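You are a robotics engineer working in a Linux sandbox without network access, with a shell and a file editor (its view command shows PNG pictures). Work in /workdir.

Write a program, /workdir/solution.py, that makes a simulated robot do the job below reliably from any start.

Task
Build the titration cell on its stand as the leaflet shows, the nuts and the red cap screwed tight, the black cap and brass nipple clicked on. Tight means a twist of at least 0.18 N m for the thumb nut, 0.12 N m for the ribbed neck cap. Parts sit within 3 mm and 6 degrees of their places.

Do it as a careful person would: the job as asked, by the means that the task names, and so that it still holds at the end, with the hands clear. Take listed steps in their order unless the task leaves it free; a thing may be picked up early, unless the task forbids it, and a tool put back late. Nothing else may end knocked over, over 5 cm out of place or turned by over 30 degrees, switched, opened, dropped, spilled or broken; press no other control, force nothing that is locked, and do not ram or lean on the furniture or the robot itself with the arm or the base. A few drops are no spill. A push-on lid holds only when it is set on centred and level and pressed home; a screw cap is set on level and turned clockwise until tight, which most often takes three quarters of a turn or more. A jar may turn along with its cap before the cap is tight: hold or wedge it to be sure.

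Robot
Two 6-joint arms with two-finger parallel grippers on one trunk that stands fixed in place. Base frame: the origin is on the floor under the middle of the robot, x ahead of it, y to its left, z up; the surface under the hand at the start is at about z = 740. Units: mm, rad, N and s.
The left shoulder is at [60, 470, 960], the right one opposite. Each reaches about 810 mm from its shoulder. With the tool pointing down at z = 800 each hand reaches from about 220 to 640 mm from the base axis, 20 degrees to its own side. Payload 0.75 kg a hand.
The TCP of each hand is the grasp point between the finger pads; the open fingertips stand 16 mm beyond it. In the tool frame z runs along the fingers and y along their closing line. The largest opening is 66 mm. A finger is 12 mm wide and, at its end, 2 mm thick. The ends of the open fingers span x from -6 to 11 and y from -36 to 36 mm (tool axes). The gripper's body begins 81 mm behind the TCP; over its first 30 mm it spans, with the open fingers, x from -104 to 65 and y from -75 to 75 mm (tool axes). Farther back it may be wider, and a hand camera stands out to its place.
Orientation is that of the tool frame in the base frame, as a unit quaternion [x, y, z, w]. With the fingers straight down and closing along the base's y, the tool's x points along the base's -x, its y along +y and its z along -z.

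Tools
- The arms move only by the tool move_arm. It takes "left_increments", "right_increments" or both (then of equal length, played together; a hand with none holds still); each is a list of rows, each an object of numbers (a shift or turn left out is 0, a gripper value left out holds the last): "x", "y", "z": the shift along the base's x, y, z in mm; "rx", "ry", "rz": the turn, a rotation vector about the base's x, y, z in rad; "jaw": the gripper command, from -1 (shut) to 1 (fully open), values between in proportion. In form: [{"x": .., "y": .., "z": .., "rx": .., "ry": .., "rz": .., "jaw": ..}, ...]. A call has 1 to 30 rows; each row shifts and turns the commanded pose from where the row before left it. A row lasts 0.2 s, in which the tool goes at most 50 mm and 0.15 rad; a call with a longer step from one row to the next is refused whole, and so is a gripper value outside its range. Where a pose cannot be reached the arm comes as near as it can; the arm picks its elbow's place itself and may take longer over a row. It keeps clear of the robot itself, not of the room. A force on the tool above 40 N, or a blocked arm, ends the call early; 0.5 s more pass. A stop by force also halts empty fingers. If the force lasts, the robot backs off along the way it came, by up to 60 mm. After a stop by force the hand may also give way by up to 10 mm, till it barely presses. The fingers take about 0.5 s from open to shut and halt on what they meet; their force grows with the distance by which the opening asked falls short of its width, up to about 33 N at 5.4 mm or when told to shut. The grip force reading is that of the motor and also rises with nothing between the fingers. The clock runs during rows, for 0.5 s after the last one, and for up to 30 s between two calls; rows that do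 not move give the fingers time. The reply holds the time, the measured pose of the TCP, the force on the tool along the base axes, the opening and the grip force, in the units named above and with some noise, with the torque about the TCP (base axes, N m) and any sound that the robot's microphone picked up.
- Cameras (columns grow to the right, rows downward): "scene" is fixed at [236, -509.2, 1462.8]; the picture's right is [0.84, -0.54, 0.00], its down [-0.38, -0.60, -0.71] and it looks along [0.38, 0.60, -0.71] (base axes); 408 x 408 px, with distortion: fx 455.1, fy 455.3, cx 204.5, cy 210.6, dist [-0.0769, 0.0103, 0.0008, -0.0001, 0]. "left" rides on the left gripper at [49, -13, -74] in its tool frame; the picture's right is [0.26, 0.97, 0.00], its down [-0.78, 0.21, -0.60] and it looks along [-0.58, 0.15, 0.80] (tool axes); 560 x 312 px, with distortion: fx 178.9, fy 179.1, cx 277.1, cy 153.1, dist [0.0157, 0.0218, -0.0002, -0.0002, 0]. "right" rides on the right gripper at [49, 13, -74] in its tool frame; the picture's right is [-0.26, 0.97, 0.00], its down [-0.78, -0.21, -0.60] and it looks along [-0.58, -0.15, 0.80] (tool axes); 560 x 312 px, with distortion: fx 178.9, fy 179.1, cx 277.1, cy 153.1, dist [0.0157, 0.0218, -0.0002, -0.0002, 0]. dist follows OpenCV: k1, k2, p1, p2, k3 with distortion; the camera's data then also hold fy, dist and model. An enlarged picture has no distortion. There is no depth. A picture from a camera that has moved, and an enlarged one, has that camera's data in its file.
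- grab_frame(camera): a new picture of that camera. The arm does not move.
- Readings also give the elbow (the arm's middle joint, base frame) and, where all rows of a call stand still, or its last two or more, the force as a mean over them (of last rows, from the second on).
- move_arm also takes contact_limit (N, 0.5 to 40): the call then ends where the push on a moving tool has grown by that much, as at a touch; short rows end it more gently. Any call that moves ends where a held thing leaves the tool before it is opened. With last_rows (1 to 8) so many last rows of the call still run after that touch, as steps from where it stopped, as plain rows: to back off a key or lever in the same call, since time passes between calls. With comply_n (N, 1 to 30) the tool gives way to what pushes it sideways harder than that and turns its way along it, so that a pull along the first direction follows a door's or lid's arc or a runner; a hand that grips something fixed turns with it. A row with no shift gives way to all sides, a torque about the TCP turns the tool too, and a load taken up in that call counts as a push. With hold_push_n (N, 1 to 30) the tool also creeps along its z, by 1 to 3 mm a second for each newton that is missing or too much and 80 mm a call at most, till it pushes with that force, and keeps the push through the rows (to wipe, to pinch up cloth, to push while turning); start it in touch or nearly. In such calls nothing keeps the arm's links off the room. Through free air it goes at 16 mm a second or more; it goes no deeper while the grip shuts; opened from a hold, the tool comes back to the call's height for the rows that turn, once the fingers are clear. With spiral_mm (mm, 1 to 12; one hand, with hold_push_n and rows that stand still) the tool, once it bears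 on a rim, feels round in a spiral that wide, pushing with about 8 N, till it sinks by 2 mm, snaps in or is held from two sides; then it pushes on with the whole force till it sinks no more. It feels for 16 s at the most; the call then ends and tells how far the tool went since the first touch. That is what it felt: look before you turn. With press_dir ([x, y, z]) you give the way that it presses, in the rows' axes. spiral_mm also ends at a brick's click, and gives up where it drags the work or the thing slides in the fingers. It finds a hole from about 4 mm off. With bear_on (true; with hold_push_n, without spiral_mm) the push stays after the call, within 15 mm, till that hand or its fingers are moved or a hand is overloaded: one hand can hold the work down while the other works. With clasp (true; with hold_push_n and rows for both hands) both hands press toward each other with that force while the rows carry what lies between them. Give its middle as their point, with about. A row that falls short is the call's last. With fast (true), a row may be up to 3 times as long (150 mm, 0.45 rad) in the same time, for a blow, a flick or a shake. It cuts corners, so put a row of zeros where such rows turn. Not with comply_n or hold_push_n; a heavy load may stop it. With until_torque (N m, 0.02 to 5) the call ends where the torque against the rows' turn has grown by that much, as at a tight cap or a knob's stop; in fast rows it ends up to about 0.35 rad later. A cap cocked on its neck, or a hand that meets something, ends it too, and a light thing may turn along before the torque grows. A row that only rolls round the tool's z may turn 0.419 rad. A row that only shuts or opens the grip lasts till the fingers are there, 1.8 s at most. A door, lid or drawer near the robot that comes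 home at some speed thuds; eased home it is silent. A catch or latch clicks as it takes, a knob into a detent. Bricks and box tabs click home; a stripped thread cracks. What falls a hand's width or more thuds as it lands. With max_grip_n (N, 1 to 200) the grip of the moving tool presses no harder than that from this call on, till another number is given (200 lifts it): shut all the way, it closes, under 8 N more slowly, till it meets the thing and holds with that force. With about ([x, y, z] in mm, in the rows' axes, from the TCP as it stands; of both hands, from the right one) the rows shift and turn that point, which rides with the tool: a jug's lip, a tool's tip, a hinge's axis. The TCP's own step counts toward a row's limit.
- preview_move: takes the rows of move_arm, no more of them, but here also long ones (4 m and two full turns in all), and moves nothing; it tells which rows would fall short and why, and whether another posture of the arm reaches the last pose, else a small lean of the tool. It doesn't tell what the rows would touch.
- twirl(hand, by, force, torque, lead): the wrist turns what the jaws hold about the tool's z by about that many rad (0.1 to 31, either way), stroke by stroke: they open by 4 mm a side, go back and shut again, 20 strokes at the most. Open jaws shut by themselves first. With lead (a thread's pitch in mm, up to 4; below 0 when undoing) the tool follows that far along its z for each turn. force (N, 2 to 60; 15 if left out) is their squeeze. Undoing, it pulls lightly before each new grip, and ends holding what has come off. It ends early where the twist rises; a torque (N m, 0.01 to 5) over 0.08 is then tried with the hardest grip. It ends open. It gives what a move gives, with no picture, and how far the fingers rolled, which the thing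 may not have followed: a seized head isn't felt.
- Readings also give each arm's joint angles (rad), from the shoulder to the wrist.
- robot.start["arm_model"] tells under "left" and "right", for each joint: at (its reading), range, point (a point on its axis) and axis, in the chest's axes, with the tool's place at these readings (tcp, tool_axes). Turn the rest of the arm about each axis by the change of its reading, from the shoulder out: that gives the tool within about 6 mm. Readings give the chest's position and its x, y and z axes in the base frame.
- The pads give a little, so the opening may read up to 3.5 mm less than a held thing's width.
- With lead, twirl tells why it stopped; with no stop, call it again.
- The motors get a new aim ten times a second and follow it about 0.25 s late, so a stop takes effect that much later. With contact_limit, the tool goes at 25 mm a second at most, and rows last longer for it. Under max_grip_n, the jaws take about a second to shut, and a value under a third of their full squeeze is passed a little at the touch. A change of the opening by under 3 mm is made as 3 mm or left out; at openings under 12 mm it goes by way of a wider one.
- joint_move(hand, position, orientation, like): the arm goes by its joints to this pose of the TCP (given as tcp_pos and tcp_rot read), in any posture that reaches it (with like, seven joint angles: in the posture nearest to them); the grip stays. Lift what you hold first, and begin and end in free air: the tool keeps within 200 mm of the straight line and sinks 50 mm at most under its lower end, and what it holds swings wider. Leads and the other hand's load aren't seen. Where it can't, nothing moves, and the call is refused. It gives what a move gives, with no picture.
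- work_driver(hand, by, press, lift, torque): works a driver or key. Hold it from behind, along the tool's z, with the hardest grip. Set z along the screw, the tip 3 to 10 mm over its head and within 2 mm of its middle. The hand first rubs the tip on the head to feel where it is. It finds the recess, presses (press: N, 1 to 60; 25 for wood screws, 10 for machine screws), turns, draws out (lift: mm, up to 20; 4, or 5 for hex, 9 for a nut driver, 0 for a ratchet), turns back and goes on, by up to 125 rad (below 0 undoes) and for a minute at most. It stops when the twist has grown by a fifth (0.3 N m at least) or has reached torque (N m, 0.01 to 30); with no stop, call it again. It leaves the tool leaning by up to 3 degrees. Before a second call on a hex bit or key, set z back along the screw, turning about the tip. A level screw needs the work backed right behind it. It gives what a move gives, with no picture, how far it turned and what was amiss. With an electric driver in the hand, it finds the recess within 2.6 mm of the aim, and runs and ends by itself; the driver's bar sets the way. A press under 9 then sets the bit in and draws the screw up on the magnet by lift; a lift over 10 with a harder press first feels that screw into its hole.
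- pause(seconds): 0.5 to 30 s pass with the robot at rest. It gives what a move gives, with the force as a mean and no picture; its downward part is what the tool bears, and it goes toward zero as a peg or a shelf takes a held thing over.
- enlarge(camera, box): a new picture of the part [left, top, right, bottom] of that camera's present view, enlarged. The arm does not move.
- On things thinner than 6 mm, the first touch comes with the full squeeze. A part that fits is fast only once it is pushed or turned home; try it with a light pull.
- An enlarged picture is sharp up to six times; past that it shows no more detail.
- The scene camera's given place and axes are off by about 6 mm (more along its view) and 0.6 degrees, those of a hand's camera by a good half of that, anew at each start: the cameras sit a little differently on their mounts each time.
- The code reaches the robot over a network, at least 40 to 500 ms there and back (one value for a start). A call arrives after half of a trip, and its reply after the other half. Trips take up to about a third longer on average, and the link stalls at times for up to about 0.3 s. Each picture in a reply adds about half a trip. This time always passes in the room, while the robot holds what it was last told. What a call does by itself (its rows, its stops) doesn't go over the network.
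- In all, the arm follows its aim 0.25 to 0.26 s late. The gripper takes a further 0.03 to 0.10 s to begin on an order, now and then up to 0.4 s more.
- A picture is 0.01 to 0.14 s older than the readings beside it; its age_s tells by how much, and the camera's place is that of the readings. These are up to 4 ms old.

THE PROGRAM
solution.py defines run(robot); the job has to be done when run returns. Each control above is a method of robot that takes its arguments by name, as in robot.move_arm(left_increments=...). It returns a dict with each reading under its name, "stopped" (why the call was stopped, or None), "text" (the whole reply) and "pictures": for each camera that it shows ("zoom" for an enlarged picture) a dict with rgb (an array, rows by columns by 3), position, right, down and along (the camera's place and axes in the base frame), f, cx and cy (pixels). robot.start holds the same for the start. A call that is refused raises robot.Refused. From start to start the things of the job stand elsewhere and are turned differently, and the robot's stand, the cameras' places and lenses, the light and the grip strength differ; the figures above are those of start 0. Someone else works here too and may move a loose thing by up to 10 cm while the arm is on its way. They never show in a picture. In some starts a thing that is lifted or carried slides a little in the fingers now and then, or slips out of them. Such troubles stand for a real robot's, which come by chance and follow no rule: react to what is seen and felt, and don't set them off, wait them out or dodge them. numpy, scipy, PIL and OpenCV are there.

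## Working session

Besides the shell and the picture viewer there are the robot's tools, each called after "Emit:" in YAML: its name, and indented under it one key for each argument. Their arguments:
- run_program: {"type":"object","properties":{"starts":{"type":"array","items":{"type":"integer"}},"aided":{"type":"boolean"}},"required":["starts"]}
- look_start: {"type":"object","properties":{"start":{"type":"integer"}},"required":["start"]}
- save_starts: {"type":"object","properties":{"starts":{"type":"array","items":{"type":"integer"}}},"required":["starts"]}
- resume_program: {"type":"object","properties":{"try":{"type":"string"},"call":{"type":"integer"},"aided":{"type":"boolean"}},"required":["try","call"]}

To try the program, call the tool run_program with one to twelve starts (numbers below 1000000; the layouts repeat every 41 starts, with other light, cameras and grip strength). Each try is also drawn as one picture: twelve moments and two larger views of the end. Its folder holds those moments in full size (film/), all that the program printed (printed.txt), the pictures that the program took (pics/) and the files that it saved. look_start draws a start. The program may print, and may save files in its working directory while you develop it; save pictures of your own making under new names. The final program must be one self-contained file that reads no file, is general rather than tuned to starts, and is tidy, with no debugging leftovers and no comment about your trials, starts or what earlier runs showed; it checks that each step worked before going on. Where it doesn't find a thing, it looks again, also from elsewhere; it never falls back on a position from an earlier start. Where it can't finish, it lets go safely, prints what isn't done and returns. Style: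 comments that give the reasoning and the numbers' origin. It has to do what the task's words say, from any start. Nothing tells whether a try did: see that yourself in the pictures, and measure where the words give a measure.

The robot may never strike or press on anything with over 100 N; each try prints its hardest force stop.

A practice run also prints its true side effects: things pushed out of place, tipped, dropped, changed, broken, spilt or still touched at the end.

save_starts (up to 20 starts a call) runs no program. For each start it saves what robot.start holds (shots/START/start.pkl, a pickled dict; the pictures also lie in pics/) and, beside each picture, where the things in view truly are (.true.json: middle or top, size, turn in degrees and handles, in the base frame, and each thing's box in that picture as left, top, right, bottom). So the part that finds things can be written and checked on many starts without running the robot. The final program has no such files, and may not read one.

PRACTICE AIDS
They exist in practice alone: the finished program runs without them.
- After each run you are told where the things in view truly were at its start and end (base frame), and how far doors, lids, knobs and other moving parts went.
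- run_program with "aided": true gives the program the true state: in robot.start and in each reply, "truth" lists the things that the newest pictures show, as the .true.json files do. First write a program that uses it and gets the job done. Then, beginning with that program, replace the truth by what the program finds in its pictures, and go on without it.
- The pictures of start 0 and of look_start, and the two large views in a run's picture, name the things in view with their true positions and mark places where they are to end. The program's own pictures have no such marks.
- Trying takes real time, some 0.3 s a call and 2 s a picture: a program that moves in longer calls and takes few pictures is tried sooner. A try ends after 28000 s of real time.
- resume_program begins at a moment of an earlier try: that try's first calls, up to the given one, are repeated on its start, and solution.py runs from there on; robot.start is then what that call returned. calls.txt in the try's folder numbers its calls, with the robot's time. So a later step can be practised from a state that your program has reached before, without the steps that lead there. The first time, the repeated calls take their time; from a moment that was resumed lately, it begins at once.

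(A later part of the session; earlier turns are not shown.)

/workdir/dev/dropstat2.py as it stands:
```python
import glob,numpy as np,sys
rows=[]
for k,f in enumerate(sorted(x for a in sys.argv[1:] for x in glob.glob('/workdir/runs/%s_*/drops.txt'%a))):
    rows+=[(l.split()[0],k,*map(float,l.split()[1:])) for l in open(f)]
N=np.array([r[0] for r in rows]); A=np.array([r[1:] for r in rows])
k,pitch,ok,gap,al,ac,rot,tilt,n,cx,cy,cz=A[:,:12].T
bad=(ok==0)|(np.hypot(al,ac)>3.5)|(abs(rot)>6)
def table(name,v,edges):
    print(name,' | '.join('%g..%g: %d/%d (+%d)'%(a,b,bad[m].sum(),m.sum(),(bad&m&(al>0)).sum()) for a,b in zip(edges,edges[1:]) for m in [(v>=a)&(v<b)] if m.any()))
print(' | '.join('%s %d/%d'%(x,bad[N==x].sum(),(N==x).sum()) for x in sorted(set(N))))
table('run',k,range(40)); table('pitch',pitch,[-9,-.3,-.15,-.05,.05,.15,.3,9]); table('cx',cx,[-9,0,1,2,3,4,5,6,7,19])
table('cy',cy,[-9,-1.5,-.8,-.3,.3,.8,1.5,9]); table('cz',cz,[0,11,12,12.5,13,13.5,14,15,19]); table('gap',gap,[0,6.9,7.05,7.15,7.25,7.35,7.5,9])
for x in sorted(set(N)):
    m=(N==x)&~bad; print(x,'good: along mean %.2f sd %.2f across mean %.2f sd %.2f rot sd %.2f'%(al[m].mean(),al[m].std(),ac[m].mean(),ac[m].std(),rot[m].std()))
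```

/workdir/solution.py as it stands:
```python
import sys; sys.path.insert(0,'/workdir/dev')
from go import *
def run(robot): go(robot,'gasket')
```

```bash
cd /workdir; python3 dev/dropstat2.py 095 096 099; cat runs/09[569]_*/drops.txt | awk '{a=$5<0?-$5:$5; if(a>2.5) print}' | sort -k5 -n | awk '{printf "%s p%s %s/%s/%s cx%s | ", $1,$2,$5,$6,$7,$10}'; echo; cat runs/099_start300/solution.py | tail -5;  cat runs/096_start294/solution.py | tail -5; cat runs/095_start288/solution.py | tail -5
```

```text
Ao p0.13 -36.7/-2.3/-2.2 cx5.2 | G p-0.3 -34.6/0.9/1.4 cx4.9 | A p0.01 -27.7/-0.3/0.7 cx2.7 | S p0.02 -25.3/3.6/-6.1 cx5.2 | G p0.16 -25.0/-0.0/14.3 cx3.8 | Q p-0.64 -25.0/0.0/14.3 cx3.9 | R p-0.17 -25.0/-0.0/-14.3 cx4.3 | R p-0.28 -25.0/0.0/14.3 cx3.6 | R p-0.28 -25.0/-0.0/14.3 cx2.4 | R p-0.29 -25.0/0.0/0.0 cx3.0 | R p0.23 -25.0/-0.0/-14.3 cx5.2 | R p0.29 -25.0/-0.0/14.3 cx2.9 | R p0.32 -25.0/-0.0/14.3 cx4.3 | R p0.43 -25.0/0.0/-14.3 cx1.6 | S p-0.0 -25.0/-0.0/-0.0 cx4.0 | S p-0.01 -25.0/-0.0/0.0 cx3.4 | S p-0.03 -25.0/0.0/0.0 cx3.8 | S p-0.04 -25.0/-0.0/0.0 cx3.4 | S p-0.07 -25.0/0.0/-0.0 cx3.7 | S p-0.07 -25.0/-0.0/-0.0 cx3.8 | S p-0.24 -25.0/-0.0/0.0 cx3.3 | S p-0.25 -25.0/0.0/0.0 cx3.2 | S p-0.25 -25.0/0.0/-0.0 cx3.8 | S p-0.27 -25.0/-0.0/-0.0 cx1.4 | S p-0.28 -25.0/0.0/-0.0 cx3.8 | S p-0.31 -25.0/0.0/0.0 cx4.2 | S p-0.34 -25.0/0.0/-0.0 cx4.9 | S p-0.37 -25.0/-0.0/0.0 cx4.1 | S p0.0 -25.0/-0.0/0.0 cx4.5 | S p0.02 -25.0/-0.0/0.0 cx5.5 | S p0.03 -25.0/-0.0/-0.0 cx4.0 | S p0.06 -25.0/0.0/0.0 cx4.1 | S p0.08 -25.0/-0.0/0.0 cx3.3 | S p0.11 -25.0/-0.0/0.0 cx4.1 | S p0.11 -25.0/0.0/-0.0 cx2.7 | S p0.14 -25.0/0.0/14.3 cx5.2 | S p0.14 -25.0/-0.0/-0.0 cx3.2 | S p0.19 -25.0/-0.0/0.0 cx3.4 | S p0.35 -25.0/0.0/-0.0 cx1.1 | Wh p-0.18 -25.0/0.0/14.3 cx3.7 | S p0.39 -23.2/2.2/-7.3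 cx2.6 | S p-0.18 -23.1/2.0/-5.9 cx4.8 | S p0.39 -23.1/3.5/-6.5 cx2.4 | S p-0.47 -22.8/1.3/6.8 cx-0.4 | S p0.25 -22.4/4.1/-6.8 cx4.8 | A p0.03 -22.0/-1.3/-1.4 cx3.2 | S p-0.14 -21.2/4.6/5.8 cx4.4 | Wo p0.14 -20.2/-4.7/20.3 cx2.1 | S p-0.12 -19.8/2.1/-4.8 cx3.9 | S p0.02 -19.2/3.7/-3.9 cx3.3 | Wh p0.3 -18.9/-8.3/7.0 cx3.2 | H24 p-0.2 -18.7/-1.3/-5.5 cx | A p0.03 -18.0/0.0/-14.3 cx3.8 | G p-0.23 -18.0/-0.0/-14.3 cx3.5 | G p0.08 -18.0/0.0/-14.3 cx4.4 | H24 p0.1 -18.0/0.0/-14.3 cx | H24 p0.2 -18.0/0.0/-14.3 cx | H36 p0.3 -18.0/-0.0/-14.3 cx | P p0.79 -18.0/-0.0/-0.0 cx3.4 | R p-0.09 -18.0/-0.0/14.3 cx3.6 | R p-0.1 -18.0/-0.0/-14.3 cx2.0 | R p-0.31 -18.0/-0.0/14.3 cx3.7 | S p-0.11 -18.0/0.0/-0.0 cx3.9 | S p-0.15 -18.0/0.0/0.0 cx2.0 | S p-0.2 -18.0/-0.0/-0.0 cx3.7 | S p0.02 -18.0/0.0/14.3 cx3.7 | S p0.05 -18.0/0.0/-14.3 cx3.1 | S p0.1 -18.0/0.0/-14.3 cx3.6 | S p0.12 -18.0/0.0/0.0 cx2.9 | S p0.13 -18.0/-0.0/-14.3 cx1.3 | S p0.13 -18.0/-0.0/-0.0 cx3.7 | S p0.17 -18.0/-0.0/-0.0 cx2.5 | S p0.18 -18.0/-0.0/0.0 cx3.4 | S p0.19 -18.0/0.0/0.0 cx3.0 | S p0.2 -18.0/-0.0/-0.0 cx3.3 | S p0.21 -18.0/-0.0/-0.0 cx2.5 | S p0.22 -18.0/-0.0/0.0 cx0.9 | S p0.24 -18.0/0.0/-14.3 cx2.5 | G p0.03 -16.9/-1.1/-0.7 cx0.9 | H32 p-0.4 -14.9/2.5/-8.6 cx | S p0.4 -14.5/0.7/-16.7 cx2.4 | H24 p0.4 -14.3/-1.2/0.5 cx | H24 p-0.1 -12.8/0.8/7.6 cx | A p0.07 -12.2/6.7/36.3 cx2.9 | H32 p0.2 -12.0/0.0/0.0 cx | H32 p0.5 -12.0/0.0/-0.0 cx | H36 p-0.0 -12.0/-0.0/14.3 cx | H36 p0.2 -12.0/0.0/0.0 cx | P p1.01 -12.0/-0.0/-14.3 cx2.5 | R p-0.08 -12.0/-0.0/14.3 cx2.0 | R p-0.1 -12.0/-0.0/14.3 cx3.6 | R p0.03 -12.0/0.0/14.3 cx3.1 | R p0.37 -12.0/0.0/-0.0 cx3.0 | S p0.24 -12.0/-0.0/-0.0 cx1.4 | W p-0.05 -12.0/0.0/-14.3 cx1.8 | P p0.16 -11.1/-3.2/-14.2 cx3.5 | P p0.36 -10.7/-2.0/-4.7 cx2.1 | H28 p-0.1 -8.5/2.6/-17.2 cx | Wo p-0.09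 -8.4/-13.4/1.9 cx0.0 | G p0.25 -8.0/-0.0/-14.3 cx1.5 | H36 p-0.1 -8.0/-0.0/14.3 cx | R p-0.05 -8.0/-0.0/14.3 cx3.4 | R p-0.17 -8.0/-0.0/-14.3 cx4.8 | R p-0.19 -8.0/-0.0/0.0 cx3.8 | R p-0.33 -8.0/-0.0/14.3 cx2.5 | R p0.0 -8.0/-0.0/14.3 cx5.1 | R p0.02 -8.0/-0.0/14.3 cx4.2 | R p0.1 -8.0/-0.0/14.3 cx4.2 | R p0.14 -8.0/-0.0/0.0 cx2.0 | R p0.29 -8.0/0.0/14.3 cx2.8 | R p0.43 -8.0/0.0/-14.3 cx2.6 | S p0.2 -8.0/-0.0/-0.0 cx0.5 | S p0.54 -8.0/-0.0/-14.3 cx3.0 | W p-0.13 -8.0/0.0/-0.0 cx2.6 | H32 p0.1 -7.7/-5.7/7.1 cx | A p-0.02 -7.5/-1.1/-0.2 cx6.1 | A p0.7 -7.3/-10.6/-14.3 cx1.7 | A p0.19 -6.7/1.1/-2.2 cx2.8 | H32 p0.1 -6.1/-1.6/10.4 cx | A p0.19 -5.8/10.6/-7.3 cx2.2 | G p0.08 -5.6/0.9/-2.0 cx3.4 | R p0.22 -5.5/14.5/6.1 cx3.2 | Q p0.04 -5.3/-0.7/0.8 cx5.1 | S p-0.44 -5.1/13.1/5.7 cx6.6 | A p-0.12 -4.5/7.1/-15.4 cx5.0 | A p0.25 -4.3/0.0/-4.8 cx2.7 | G p-0.04 -4.1/3.2/-0.0 cx5.6 | A p-0.06 -4.0/-0.0/14.3 cx4.0 | A p0.13 -4.0/0.0/14.3 cx3.3 | P p0.75 -4.0/-0.0/-14.3 cx1.1 | R p-0.16 -4.0/-0.0/0.0 cx1.7 | R p-0.17 -4.0/-0.0/0.0 cx4.0 | R p-0.31 -4.0/0.0/-14.3 cx2.2 | S p-0.1 -4.0/0.0/0.0 cx0.3 | A p0.26 -3.8/-0.7/0.7 cx2.2 | P p0.26 -3.8/-0.5/-1.0 cx3.9 | A p0.31 -3.6/-0.9/-0.2 cx5.5 | H36 p0.2 -3.5/-0.1/-0.2 cx | H28 p0.1 -3.4/-0.7/0.0 cx | S p0.25 -3.4/-5.0/3.2 cx4.1 | H32 p-0.1 -3.3/-1.2/-0.4 cx | A p0.52 -3.2/-3.5/-0.8 cx1.2 | A p0.04 -3.0/-0.3/0.0 cx6.5 | H32 p0.3 -2.9/-0.3/-0.3 cx | H36 p-0.0 -2.9/-0.7/0.0 cx | H36 p-0.1 -2.9/-0.2/0.0 cx | H36 p0.0 -2.9/-0.1/-0.3 cx | H36 p-0.1 -2.8/-0.9/0.4 cx | Q p-0.88 -2.8/0.5/-3.8 cx3.3 | Q p0.03 -2.8/-1.0/-0.7 cx4.8 | Ao p0.7 -2.7/1.1/-0.3 cx6.8 | H28 p0.2 -2.7/-0.5/0.2 cx | H36 p-0.2 -2.7/-0.1/0.0 cx | H36 p0.0 -2.7/0.2/-0.1 cx | Ao p0.26 -2.6/-1.2/0.5 cx0.6 | Q p-0.41 -2.6/-0.1/0.7 cx6.4 | S p0.11 2.6/13.2/0.2 cx4.5 | W p-0.15 2.6/0.5/-3.3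 cx3.5 | W p-0.28 2.6/0.7/5.5 cx3.7 | Wh p-0.35 2.6/0.3/-0.9 cx5.5 | A p-0.09 2.7/1.5/1.4 cx3.0 | G p-0.15 2.7/0.7/0.3 cx1.9 | A p-0.2 2.8/-0.2/0.3 cx1.0 | H32 p0.1 2.8/-0.5/11.4 cx | H36 p-0.0 2.8/-0.2/0.1 cx | H32 p0.0 3.0/0.4/-0.0 cx | Ao p0.38 3.3/-2.1/-0.9 cx6.5 | S p-0.09 3.5/8.9/0.9 cx4.9 | H24 p0.0 3.7/0.5/-0.2 cx | Ao p0.17 3.9/1.4/1.4 cx5.5 | Ao p0.21 3.9/0.9/-0.7 cx-1.8 | Q p-0.44 3.9/-1.8/1.6 cx3.8 | R p-0.25 4.0/0.0/-14.3 cx2.6 | Wh p0.01 4.0/-0.0/14.3 cx3.3 | Wh p0.23 4.0/0.5/1.0 cx2.1 | W p0.42 4.2/0.9/0.4 cx5.4 | W p-0.24 4.3/-1.1/2.1 cx5.1 | Wo p-0.31 4.3/0.1/-5.3 cx0.9 | W p0.07 4.6/-10.1/-4.9 cx2.9 | P p0.54 4.7/-5.3/7.0 cx5.2 | Ao p-0.18 4.9/1.5/1.1 cx4.6 | P p0.1 5.0/0.1/-0.0 cx2.7 | Wh p-0.16 5.0/1.9/2.8 cx3.3 | Wh p-0.12 5.1/1.4/-0.5 cx2.7 | W p0.27 5.2/0.9/-0.1 cx3.5 | H24 p0.1 5.3/-1.0/1.1 cx | H24 p0.1 5.4/-0.1/0.8 cx | H24 p-0.0 5.5/-0.7/3.6 cx | S p0.2 5.6/13.5/12.2 cx3.1 | W p-0.31 5.6/-11.8/-13.1 cx4.3 | R p0.16 5.7/6.1/0.8 cx0.4 | R p-0.18 5.8/15.0/-6.5 cx2.4 | A p0.45 6.0/4.5/7.8 cx4.9 | H36 p-0.2 6.0/-2.8/-6.3 cx | H24 p0.1 6.2/-0.2/0.6 cx | G p-0.04 6.6/-10.4/4.1 cx4.7 | H36 p0.0 6.7/1.9/-2.7 cx | S p0.29 7.3/13.9/-0.9 cx3.5 | H32 p-0.1 7.9/-0.7/0.4 cx | W p-0.14 7.9/-7.8/-5.6 cx3.2 | H32 p-0.2 8.0/0.0/-0.0 cx | P p0.5 8.3/-2.9/11.6 cx2.0 | Ao p-0.05 9.2/-5.3/-0.3 cx-0.3 | Wo p-0.05 9.2/7.2/5.2 cx5.3 | P p0.52 9.6/6.1/38.1 cx4.4 | Wh p0.32 9.9/0.9/0.3 cx3.0 | A p-0.41 10.2/3.8/15.5 cx4.3 | H24 p-0.1 10.3/-15.0/-13.9 cx | A p0.28 11.9/1.6/2.4 cx3.5 | A p-0.05 12.0/-0.0/14.3 cx3.1 | G p0.44 12.0/0.0/0.0 cx3.7 | Q p-0.63 12.0/0.0/14.3 cx4.5 | Wh p0.43 12.0/0.0/-0.0 cx3.4 | A p0.14 12.7/13.7/-9.1 cx3.5 | H28 p0.2 12.7/-2.6/-3.9 cx | S p-0.14 13.7/12.2/18.7 cx4.3 | H28 p0.2 13.9/-4.1/8.3 cx | W p0.26 14.6/0.1/1.0 cx2.7 | H32 p0.2 14.7/4.4/4.1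 cx | A p0.49 15.0/-7.4/-8.2 cx3.4 | Ao p0.03 15.1/0.5/11.2 cx5.8 | P p0.63 16.3/16.3/-3.3 cx3.5 | W p-0.13 16.5/0.9/-0.1 cx6.1 | H24 p0.3 17.2/0.8/-0.1 cx | H36 p-0.0 17.2/-0.2/-0.1 cx | H28 p0.2 17.3/3.0/2.4 cx | H28 p-0.1 17.5/-7.4/-6.9 cx | Wo p0.37 17.9/0.6/-1.2 cx0.6 | A p0.78 18.0/0.0/-0.0 cx2.0 | H28 p0.0 18.0/0.0/14.3 cx | H28 p0.2 18.0/-0.0/14.3 cx | H28 p0.4 18.0/0.0/-14.3 cx | H32 p-0.3 18.0/0.0/0.0 cx | H36 p0.1 18.0/-0.0/-14.3 cx | H36 p0.1 18.0/-0.0/0.0 cx | H36 p0.2 18.0/0.0/14.3 cx | H36 p0.5 18.0/0.0/14.3 cx | Q p-0.44 18.0/0.0/-0.0 cx1.9 | Wo p-0.37 18.0/-0.0/-14.3 cx6.8 | Wo p0.13 18.0/0.0/0.0 cx6.4 | P p0.61 18.5/-0.2/-5.1 cx2.0 | W p-0.16 18.7/1.5/-3.9 cx5.8 | Ao p-0.35 19.0/-3.7/6.0 cx1.5 | H24 p-0.1 19.0/-1.4/-2.8 cx | H28 p0.1 19.0/0.3/0.7 cx | W p0.3 19.3/0.0/-13.7 cx2.4 | H24 p-0.0 20.0/4.7/-1.9 cx | Wo p0.48 20.3/1.1/0.7 cx6.6 | G p-0.08 20.4/3.3/-7.4 cx5.1 | Ao p0.22 21.0/1.5/-0.4 cx7.0 | Wo p0.14 21.5/0.5/-1.7 cx0.8 | H28 p0.4 21.6/-0.7/-0.2 cx | Ao p0.07 22.4/1.5/9.8 cx5.2 | Wo p-0.14 23.2/0.7/0.2 cx5.4 | Q p-0.56 23.8/-1.9/-3.5 cx4.0 | P p0.98 24.1/-3.7/-14.3 cx3.2 | A p0.41 24.2/0.1/-0.6 cx4.8 | A p-0.02 25.0/-0.0/-14.3 cx2.2 | A p-0.21 25.0/0.0/-14.3 cx4.0 | A p0.03 25.0/0.0/0.0 cx0.3 | A p0.14 25.0/0.0/14.3 cx3.4 | A p0.25 25.0/0.0/0.0 cx3.9 | A p0.3 25.0/-0.0/14.3 cx2.3 | A p0.52 25.0/-0.0/-14.3 cx4.5 | Ao p0.07 25.0/0.0/-0.0 cx7.2 | G p0.03 25.0/0.0/14.3 cx3.2 | G p0.07 25.0/0.0/-14.3 cx4.3 | G p0.31 25.0/-0.0/14.3 cx4.5 | G p0.35 25.0/-0.0/14.3 cx5.1 | P p0.48 25.0/-0.0/-0.0 cx3.3 | P p0.67 25.0/-0.0/-0.0 cx4.3 | P p0.78 25.0/-0.0/14.3 cx5.0 | Q p-0.49 25.0/0.0/14.3 cx2.5 | R p-0.09 25.0/0.0/0.0 cx2.8 | R p-0.11 25.0/0.0/-14.3 cx4.4 | R p-0.14 25.0/0.0/0.0 cx4.0 | R p-0.24 25.0/-0.0/-14.3 cx3.5 | R p0.04 25.0/-0.0/0.0 cx4.6 | R p0.05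 25.0/-0.0/-0.0 cx4.8 | R p0.09 25.0/0.0/-14.3 cx3.2 | R p0.11 25.0/0.0/-0.0 cx4.8 | R p0.13 25.0/-0.0/-14.3 cx4.6 | R p0.18 25.0/-0.0/-14.3 cx2.3 | R p0.24 25.0/0.0/-0.0 cx4.8 | R p0.33 25.0/-0.0/-0.0 cx3.7 | R p0.4 25.0/-0.0/0.0 cx4.0 | R p0.5 25.0/0.0/-0.0 cx2.9 | Wh p-0.0 25.0/-0.0/-14.3 cx3.3 | Wo p0.07 25.0/0.0/14.3 cx1.5 | Wo p0.16 25.0/0.0/14.3 cx4.4 | Wo p0.46 25.0/0.0/-14.3 cx1.7 | H36 p-0.3 25.3/0.8/-1.3 cx | Ao p0.19 25.9/-0.8/-7.4 cx6.6 | Wo p0.2 26.5/10.4/8.4 cx5.1 | H24 p0.3 27.5/0.8/-1.6 cx | Ao p0.17 29.0/-2.0/-5.0 cx6.0 | H24 p0.2 29.4/0.9/-0.6 cx | H28 p0.2 29.4/-1.1/0.1 cx | P p0.93 29.7/-2.2/-2.4 cx3.4 | Ao p0.0 32.0/-3.7/9.6 cx-0.5 | A p0.35 33.8/-6.1/-3.7 cx3.8 | A p0.56 35.4/2.1/1.0 cx3.4 | Ao p0.02 36.3/0.1/0.0 cx0.8 | A p0.31 37.7/0.5/0.8 cx2.9 | 
import sys; sys.path.insert(0,'/workdir/dev')
from bardrop2 import *
def run(robot): cycles(robot,[dict(name='A'),dict(name='R',roll=15),dict(name='S',roll=-32),dict(name='G',grip=5),dict(name='P',pitch=.5),dict(name='Q',pitch=-.5)],108)
import sys; sys.path.insert(0,'/workdir/dev')
from bardrop2 import *
def run(robot): cycles(robot,[dict(name='A'),dict(name='W',open=40),dict(name='Ao',off=2.5),dict(name='Wo',open=40,off=2.5),dict(name='Wh',open=40,h=60)],100)
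import sys; sys.path.insert(0,'/workdir/dev')
from bardrop import *
def run(robot): cycles(robot,[dict(name='H%d'%h,h=h) for h in (36,32,28,24)],60)Traceback (most recent call last):
  File "/workdir/dev/dropstat2.py", line 5, in <module>
    N=np.array([r[0] for r in rows]); A=np.array([r[1:] for r in rows])
                                        ~~~~~~~~^^^^^^^^^^^^^^^^^^^^^^^
ValueError: setting an array element with a sequence. The requested array has an inhomogeneous shape after 1 dimensions. The detected shape was (1186,) + inhomogeneous part.
```

```bash
cd /workdir; grep -n -B14 -A6 "LOST stand" runs/123_start1004/log.txt | cut -c1-220; echo; cat runs/121_start3018/printed.txt; grep -n -i "stop" runs/121_start3018/calls.txt | head; head -3 runs/121_start3018/calls.txt; sed -n '/SEATED bar/,$p' runs/123_start1004/log.txt | grep -E "lower|grasped|SEATED|lifted" | cut -c1-100 | head -70
```

```text
194-79.111 left stand 0.71 [368] d [-0.2 -0.6  0.2] [ 0. -0.  0.] 0.30s
195-81.112 left stand 0.70 [329] d [-0.3  0.2 -0. ] [ 0. -0.  0.] 0.17s
196-82    sink 12.0 [-0.4  0.4 -0.4] [ 0.8 -1.   0.9]
197-83    sink 7.0 [ 0.8 -1.5  1.5] [-6.1  5.5  0.3]
198-84    sink 3.0 [ 0.  -0.3  0. ] [ 1.4 -3.4  1.2]
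199-86 grasped stand 7.90 7.30 [-0.2  0.3  0.3] [-0.8  0.3  4.6]
200-86    drag 9 [-79.3 -91.4  -0. ] [-0.8  0.3  4.6]
201-87    drag 12 [-69.3 -76.2  -0. ] [ 7.7 16.1 -1.1]
202-88    drag 15 [-58.9 -60.   -0. ] [ 5.2 18.5 -3. ]
203-89    drag 18 [-46.4 -42.6  -0. ] [ 6.1 22.7  3.2]
204-90    drag 21 [-36.3 -28.9  -0. ] [ 5.2 25.   3.2]
205-91 TEXT stops so far: 1
206-91 TEXT stopped in row 6 (left hand): the arm was blocked; the commanded pose is now the measured one
207-92 TEXT stops so far: 1
208:92 LOST stand the left arm was stopped on its way
209-93 TEXT stops so far: 1
210-94 TEXT stops so far: 1
211-95 TEXT stops so far: 1
212-96.113 left stand 0.13 [421] d [ 4.5  2.2 -0.2] [ 0.  -0.   0.1] 0.13s
213-97 TEXT stops so far: 1
214-98.114 left stand 0.36 [257] d [-54.3 -73.1  -0. ] [-0.   0.   1.2] 0.08s

Not done: the stir bar is not seen within 3 mm and 6 degrees of its place in the cup.
1 0.8 s joint_move
2 1.7 s joint_move
3 4.4 s move_arm
278 SEATED bar True [0.6 0.2 0. ] 1.66
288 grasped gasket 5.90 7.20 [ 1.5 -1.   0.8] [-4.3  3.1  1.7]
289 lifted 5.90 [-1.4  0.9 -3.6]
298    lower 12.0 11.5 [ 1.4  0.1 -0.6] [ 1.1 -0.5  0.7]
299    lower 9.5 9.8 [ 0.9 -0.1  0.1] [ 1.9 -3.2  2.5]
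300    lower 7.5 7.6 [ 0.5 -0.3 -0. ] [ 1.3 -1.9  1.3]
301    lower 5.5 6.5 [ 0.6 -0.4  0.9] [ 1.4 -2.3  0.8]
302    lower 3.5 5.9 [ 0.4 -0.4  2.2] [ 0.8 -1.7  4.7]
303    lower 1.5 5.1 [ 1.  -1.   3.3] [ 1.1 -3.1 10.6]
314    lower 9.4 7.1 [-1.   1.5 -2.1] [-4.5  7.6  0.1]
315    lower 5.1 6.1 [ 0.2 -0.6  0.9] [ 1.5 -2.7  1.4]
316    lower 3.1 4.8 [ 0.2 -0.7  1.7] [ 1.4 -0.8  5. ]
317    lower 1.1 3.5 [ 0.2 -0.7  2.4] [ 1.5 -2.5  7. ]
321 SEATED gasket [ 0.1 -0.9  2.3] 3.52
321 SEATED gasket [ 0.1 -0.9  2.3] 3.52
332 grasped gasket 6.00 7.20 [ 0.2  1.7 -1.7] [-0.9  1.4  0.7]
333 lifted 6.00 [ 1.1  0.5 -2.9]
343    lower 10.3 10.4 [-0.6  0.3  0.1] [-0.2 -0.3  1.9]
344    lower 8.3 8.4 [-0.4  0.2  0.2] [ 1.1 -0.6  1.7]
345    lower 6.3 5.9 [-0.7  0.5 -0.3] [ 2.4 -1.6  1.6]
346    lower 3.9 4.5 [-0.6  0.9  0.7] [-0.6  2.   1.5]
347    lower 1.9 4.3 [-0.2  0.6  2.5] [ 0.1 -1.5  5. ]
348    lower -0.1 4.3 [-0.   0.   4.4] [0.3 1.7 5.8]
359    lower 12.0 11.1 [ 1.1  0.3 -1. ] [ 0.9 -1.1  2.2]
360    lower 9.1 7.8 [-0.3  0.4 -1.3] [ 1.7 -2.2  2.4]
367    lower 12.0 10.7 [ 0.2  0.3 -1.4] [-0.8  1.2  1.9]
368    lower 8.7 8.2 [ 0.2  0.2 -0.5] [ 1.5 -1.8  1.6]
369    lower 6.2 7.0 [0.3 0.1 0.7] [ 1.1 -1.2  1.6]
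370    lower 4.2 4.0 [ 0.1  0.3 -0.3] [ 1.4 -1.7  1.2]
371    lower 2.0 2.1 [0.1 0.2 0.1] [ 1.9 -1.9  5.6]
372    lower -0.0 2.0 [0.3 0.1 2. ] [-2.1  2.2  6.9]
376 SEATED gasket [-0.3  0.6  0.6] 0.04
380 SEATED bar True [ 0.5 -0.1  0. ] 8.04
```

```bash
cd /workdir && ls src dev && wc -l src/* && cat src/90_job.py
```

```text
dev:
__pycache__
aid.py
att.py
attic
bardrop.py
bardrop2.py
barturn.py
bias.py
bias2.py
bias3.py
bp.py
build.py
calib.py
cock.py
cock2.py
core.py
ctx.sh
dims.py
dropplot.py
drops.py
dropstat.py
dropstat2.py
endview.py
endview2.py
far.py
fitdims.py
fits.py
go.py
grid.py
harness.py
held.py
hyst.py
kin.py
land.py
land2.py
lint.py
live.py
loose.py
margins.py
mont.py
off.py
offl.py
parts.py
pitch.py
poke0.py
pour.py
predrop.py
pv.py
rec.py
refit.py
rel.py
seatstat.py
slides.py
sm.py
sm.sh
standtrack.py
stub.py
sub.py
sur.py
sv.py
trial.py
tries.py
vis.py

src:
10_geometry.py
20_parts.py
30_belief.py
40_arm.py
50_vision.py
60_bench.py
70_find.py
80_skills.py
82_fasten.py
90_job.py
   223 src/10_geometry.py
   185 src/20_parts.py
   141 src/30_belief.py
   271 src/40_arm.py
   286 src/50_vision.py
   222 src/60_bench.py
   216 src/70_find.py
   385 src/80_skills.py
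   118 src/82_fasten.py
   277 src/90_job.py
  2324 total


# ----------------------------------------------------------------------------
# The job.
# ----------------------------------------------------------------------------

class Job(Fitter):
    def __init__(self, robot):
        super().__init__(robot)
        self.to_do, self.flaws = [*POCKETS, *LOOSE, *HOLES], set()

    # --- when something is amiss ---

    def confirm(self, thing):
        """Looks at the stand, the tray or the rack from above. If it is not where it was,
        its outline is sought as far as it may have been moved, which is 10 cm."""
        p, R = thing.p, thing.R
        family, middle = [t for t in self.family(thing) if t in self.things], thing.point(0, 0, thing.kind.top / 2)
        thing.loosen([3, 3, 0, 0, 0, 0.03])
        for view in self.overlook(middle, thing.kind.radius + 15, tilt=0.45, distance=300):
            if self.fit(view, *family):
                return
        guesses = [(None, p, rz(angle) @ R) for angle in np.arange(-0.75, 0.8, 0.15)]
        for swung in (0, 0.6, -0.6):
            for view in self.overlook(middle, thing.kind.radius + 110, None, swung, 0.3, distance=360):
                if self.try_out(view, thing, guesses, [35, 35, 0.05, 0, 0, 0.05]):
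                    return
        thing.put(None, p, R, lying_spread(thing.kind, R))
        self.find(thing)

    def stuck_in(self, thing, slot):
        """Looks whether a thing sits in a seat or a pocket, perhaps high, or cocked in
        its mouth. What one view suggests, the next has to bear out."""
        leans = [np.eye(3)] + [turn(size * rz(k * np.pi / 3)[0]) for size in (0.25, 0.5) for k in range(6)]
        base, at, entry, foot, last = slot.base, slot.at, slot.entry, thing.kind.foot * EZ, thing.pose()
        turned = rz(bearing(base.pose()[1].T @ last[1][:, 0]))
        guesses = ([(base, at + (entry - 4) * EZ + foot - W @ foot, W @ turned) for W in leans]
                   + [(base, at + height * EZ, turned) for height in np.arange(0, entry - 4, 6)])
        middle = base.point(*at + (thing.kind.top + entry) / 2 * EZ)
        size, found = thing.body().size, False
        for swung, tilt in ((0, 0.8), (0.7, 0.5), (-0.7, 0.5), (0.3, 0.2)):
            for view in self.overlook(middle, size + 12, None, swung, tilt, distance=190 + size):
                if found and self.fit(view, thing, least=0.48):
                    return True
                found = self.try_out(view, thing, guesses, [1.5, 1.5, 3, 0.07, 0.07, 0])
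        thing.put(None, *last, np.zeros(6))
        return False

    def recover(self, thing, seat):
        """Finds out how things stand after a hitch: whether the stand is still in its
        place, how the thing is held, or else where it has got to."""
        stand, holder = self.named["stand"], next((arm for arm in self.arms if thing.parent is arm and arm.held), None)
        for arm in self.arms:
            if arm is not holder:
                arm.let_go()
        if holder or thing is stand:
            self.confirm(stand)
            if holder and not self.refit(holder, thing):
                self.put_down(thing)
            return
        # What was let go near its pocket or its seat has most likely dropped into that.
        last, rest = thing.pose(), [t for t in self.things if t is not thing]
        slots = [slot for slot in (thing.home, seat) if slot and norm((slot.pose()[0] - last[0])[:2]) < 40]
        if thing.parent in self.arms:
            self.things = rest
            thing.put(None, *last, np.zeros(6))
        self.confirm(stand)
        self.things = rest
        self.save("lost")
        for slot in slots:
            if slot is thing.home:
                self.confirm(slot.base)
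            if thing.kind is STIR_BAR and slot is seat:
                # The cup's mouth is 62 mm wide, and its wall hides much of what lies in it.
                thing.put(seat.base, seat.at - seat.R[:, 2] * STIR_BAR.top / 2, seat.R, np.zeros(6))
            elif not self.stuck_in(thing, slot):
                continue
            self.things.append(thing)
            return
        self.find(thing, fallen=True)

    def persist(self, thing, seat, step):
        """Does a step until it tells that it has worked."""
        hitch = None
        for _ in range(8):
            try:
                if hitch:
                    self.recover(thing, seat)
                hitch = None
                if step():
                    return
                self.log("AGAIN", thing.name)
            except Hitch as new:
                self.log("LOST", thing.name, new)
                hitch = new
        raise Trouble("the %s does not come right: %s" % (thing.name, hitch or "it is not as it should be"))

    # --- the stand's place ---

    def workplace(self, stand):
        """Screwing needs an upright hand, which cannot reach the middle of the bench.
        Returns the nearest place for the stand where it can, and what lies in the way."""
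        home, R = stand.pose()
        screws = [R @ (*at, 190) for at in (*POSTS, NECK)]
        foot = STAND.skin[STAND.skin[:, 2] < 12][::2] @ R.T
        others = [(t, t.body()) for t in self.things if t.parent is None and t is not stand]

        places = []
        for x, y in itertools.product(range(360, 540, 10), range(0, 170, 10)):
            p = np.array([x, y, TABLE])
            cost = (sum(self.effort(p + at, 0).min() for at in screws)
                    + self.effort(p + 150 * EZ, 0.1).min()       # one hand reaches into the cup,
                    + self.effort(p + 200 * EZ, 0.6).max())      # and both reach the top of the cell
            places.append((cost + 0.02 * norm(p - home), p))
        best = 100, None, None
        for cost, p in sorted(places, key=lambda place: place[0]):
            if cost < best[0]:
                swept = np.vstack([foot + at for at in np.linspace(home, p, 2 + int(norm(p - home) / 20))[1:]])
                near = [t for t, body in others if body.clearance(swept, 20) < 20]
                cost += sum(4 if t.name in LOOSE else np.inf for t in near)
                best = min(best, (cost, p, near), key=lambda place: place[0])
        self.log("workplace", best[0], home, best[1], [t.name for t in best[2] or ()])
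        if best[1] is None:
            raise Trouble("there is no place for the stand within reach")
        return best[1:]

    def drag(self, stand, place):
        """Slides the stand by the wall of its ring, which is low enough not to tip it."""
        ways = []
        for arm, tilt in itertools.product(self.arms, self.TILTS):
            room = Room(self, arm, self.things, alone=True)
            for ease, hand in self.grasps(arm, stand, STAND.grip, tilt, 50):
                there = self.ease(room, compose((place, stand.R), hand), 10, 50)
                ways.append((min(ease, there) - 2 * tilt, arm, hand))
        _, arm, hand = max(ways, key=lambda way: way[0])
        self.grasp(arm, stand, STAND.grip, hand)
        (goal, R), force = compose((place, stand.R), hand), 9
        # The stand's friction is 14 N or more, and a pull that is too strong would carry it too
        # far. So it goes in legs of 35 mm, and the pull grows whenever a leg falls short.
        while force < 30 and (short := (goal - arm.pose()[0]) * [1, 1, 0]) @ unit(place - stand.p) > 4:
            leg, way = min(norm(short), 35), unit(short)
            self.log("   drag", force, short, arm.force)
            lag = -self.steer(arm, (goal - short + leg * way, R), 6, learn=0, push=force * way) @ way
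            if force > 17 and lag > leg - 1.5:
                break      # the arm is at its limit, and needs a new hold
            force += 3 * (lag > 4)
        arm.relax()
        arm.jaw(STAND.grip.width + 10)
        stand.put(None, np.r_[(arm.pose()[0] - stand.R @ hand[0])[:2], TABLE], stand.R, [4, 4, 0.05, 0, 0, 0.1])
        self.rise(arm, 50)
        self.confirm(stand)
        self.log("dragged", stand.p - place, bearing(stand.R[:, 0]) / DEG)

    def pull_near(self, stand):
        place, in_the_way = self.workplace(stand)
        track = [Body(STAND.solids, p, stand.R) for p in np.linspace(stand.p, place, 4)]
        for thing in in_the_way:
            self.persist(thing, None, lambda: self.put_down(thing, track) or True)
        if norm(stand.p - place) > 12:
            self.drag(stand, place)
        return norm(stand.p - place) <= 12

    # --- the steps ---

    def drop_in(self, bar, seat, along):
        """Lets the bar go 36 mm over the bottom, which is as deep in the cup as the fingers can open."""
        cup, drop = seat.base, 36
        turns = [rz(along - bearing(cup.pose()[1][:, 0]) + end) @ ry(side * np.pi / 2)
                 for end in (0, np.pi) for side in (1, -1)]
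        way = self.fetch(bar, [Seat(cup, seat.at + drop * EZ - R[:, 2] * bar.kind.top / 2, seat.entry + 4 - drop, R,
                                    keyed=True, play=4) for R in turns])
        arm, over = way.arm, way.seat
        self.hold0 = bar.p, bar.R
        spin = self.line_up(arm, bar, over)
        self.log("HOLD0", (bar.p + bar.R[:, 2] * 12.5 - self.hold0[0] - self.hold0[1][:, 2] * 12.5))
        # Nothing guides it as it falls, so the aim is measured again where it is let go.
        heights = over.entry, 20, 10, 4, 0
        for _ in range(4):
            self.sink(arm, self.hand_for(bar, over, spin, 0), heights, 0.8)
            self.log("AIM", (bar.point(0, 0, 12.5) - cup.pose()[0]) @ rz(along))
            with contextlib.suppress(Hitch):
                self.measure(arm, bar, over, self.SLIDE / 8)
            self.log("AIM2", (bar.point(0, 0, 12.5) - cup.pose()[0]) @ rz(along), "hold", (bar.p + bar.R[:, 2] * 12.5 - self.hold0[0] - self.hold0[1][:, 2] * 12.5))
            if norm((self.hand_for(bar, over, spin, 0)[0] - arm.pose()[0])[:2]) < 0.9:
                break
            heights = 14, 7, 3, 0
        self.log("bar at", cup.body().local(bar.point(0, 0, 12.5)), arm.force)
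        arm.jaw(bar.grip.width + over.play)
        bar.put(cup, over.at - drop * EZ, over.R, np.zeros(6))
        self.rise(arm, over.entry + 10)

    def lay_in(self, bar, seat):
        """The stir bar is to lie in the middle of the cup, along the line of the posts. No finger
        reaches the bottom, so a bar that has bounced astray stays so, and the rest is built."""
        cup, stand = seat.base, self.named["stand"]
        if bar.parent is not cup:
            self.drop_in(bar, seat, bearing(stand.R[:, 0]))
        bar.loosen([5, 5, 0.05, 0, 0, 0.2])
        seen = any(self.fit(view, bar, cup) for swung in (0, 0.6, -0.6)
                   for view in self.overlook(cup.point(0, 0, 20), 30, None, swung, distance=230))
        off, axis = bar.point(0, 0, bar.kind.top / 2) - seat.pose()[0], bar.pose()[1][:, 2]
        self.log("SEATED bar", seen, off @ stand.R, np.arcsin(axis @ stand.R[:, 1]) / DEG)
        if not seen or norm(off) > 3 or abs(axis @ stand.R[:, 1]) > np.sin(6 * DEG):
            self.flaws.add("the stir bar is not seen within 3 mm and 6 degrees of its place in the cup")
        return True

    def seal(self, gasket, seat, bed):
        """Fitting the gasket may turn the cup, so the bar gets another look before the head hides it."""
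        return self.place(gasket, seat) and self.lay_in(self.named["stir bar"], bed)

    def steps(self):
        """The leaflet's steps 2 to 11: what to do with which part, its seat, and more.
        The entries are the lengths by which two parts overlap."""
        t = self.named
        stand, cup, head = t["stand"], t["cup"], t["head"]
        for ordinal, at in zip(("first", "second"), POSTS):
            yield self.place, ordinal + " spacer", Seat(stand, (*at, 40), 107)
        yield self.place, "cup", Seat(stand, (0, 0, 40), 12)
        # The bar goes in before the gasket narrows the cup's mouth.
        bed = Seat(cup, (0, 0, 7.5), 68, ry(np.pi / 2))
        yield self.lay_in, "stir bar", bed
        # Where the far side of the gasket's skirt (6 deep) meets the rim it yields unfelt, while the near
        # side stops the hand; so the first try errs to where a miss is felt. After that any landing
        # counts as within, as a fingertip may meet the rim just as early, and the look afterwards decides.
        yield self.seal, "gasket", Seat(cup, (0, 0, 75), 6 + 1 + self.WITHIN, past=1), bed
        yield self.place, "head", Seat(stand, (0, 0, 119.6), 27.4, keyed=True)
        # The torques leave 0.1 N m for the reading's noise and the wrist's own friction.
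        for ordinal, at in zip(("first", "second"), POSTS):
            yield self.screw_on, ordinal + " nut", Seat(stand, (*at, 133.6), 13.4), 0.3
        yield self.place, "septum", Seat(head, (*NECK, 28), -SEPTUM.foot)
        yield self.screw_on, "red cap", Seat(head, (*NECK, 17), 16), 0.22
        # The red cap bars the right hand from the yellow port, which therefore gets
        # the sleeve that is nearest to the left hand.
        sleeves = {"yellow": "first sleeve", "blue": "second sleeve", "green": "third sleeve"}
        for colour, name in sleeves.items():
            yield self.place, name, Seat(head, (*PORTS[colour], 14), -SLEEVE.foot)
        # The far ports come first, so that the hand need not reach over tall parts.
        for name, colour in (("generator", "blue"), ("indicator", "yellow"), ("gas inlet", "green")):
            yield self.place, name, Seat(t[sleeves[colour]], (0, 0, SLEEVE.top), -t[name].kind.foot)
        yield self.click_on, "nipple", Seat(t["gas inlet"], (0, 0, 19.8), 8), Grip((12.9, 24.8), 5.8)
        yield self.click_on, "black cap", Seat(t["indicator"], (0, 0, 23.75), 8), Grip((17, 21), 6)
        yield self.place, "bead tube", Seat(t["generator"], (0, 0, GENERATOR.top), -BEAD_TUBE.foot)
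        yield self.place, "stopper", Seat(t["bead tube"], (0, 0, BEAD_TUBE.top), -STOPPER.foot)

    def fit_part(self, do, name, seat, *more):
        thing = self.named[name]
        self.left.snapped = self.right.snapped = False
        self.persist(thing, seat, lambda: do(thing, seat, *more))
        self.to_do.remove(name)

    def work(self):
        self.survey()
        stand = self.named["stand"]
        self.persist(stand, None, lambda: self.pull_near(stand))
        for step in self.steps():
            self.fit_part(*step)

    def withdraw(self):
        """Sets down what a hand still holds, and takes both hands clear."""
        for thing in self.things:
            if thing.parent in self.arms and thing.parent.held:
                with contextlib.suppress(Trouble):
                    self.put_down(thing)
        for arm in self.arms:
            with contextlib.suppress(Trouble):
                arm.let_go()
                self.park(arm)


def run(robot):
    job = Job(robot)
    try:
        job.work()
    except Exception as trouble:      # whatever the cause, the hands have to let go and come clear
        job.flaws.add("%s; not fitted: %s" % (trouble, ", ".join(job.to_do)))
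    job.withdraw()
    print("Not done: %s." % "; ".join(job.flaws) if job.flaws else "The titration cell is built.")
```

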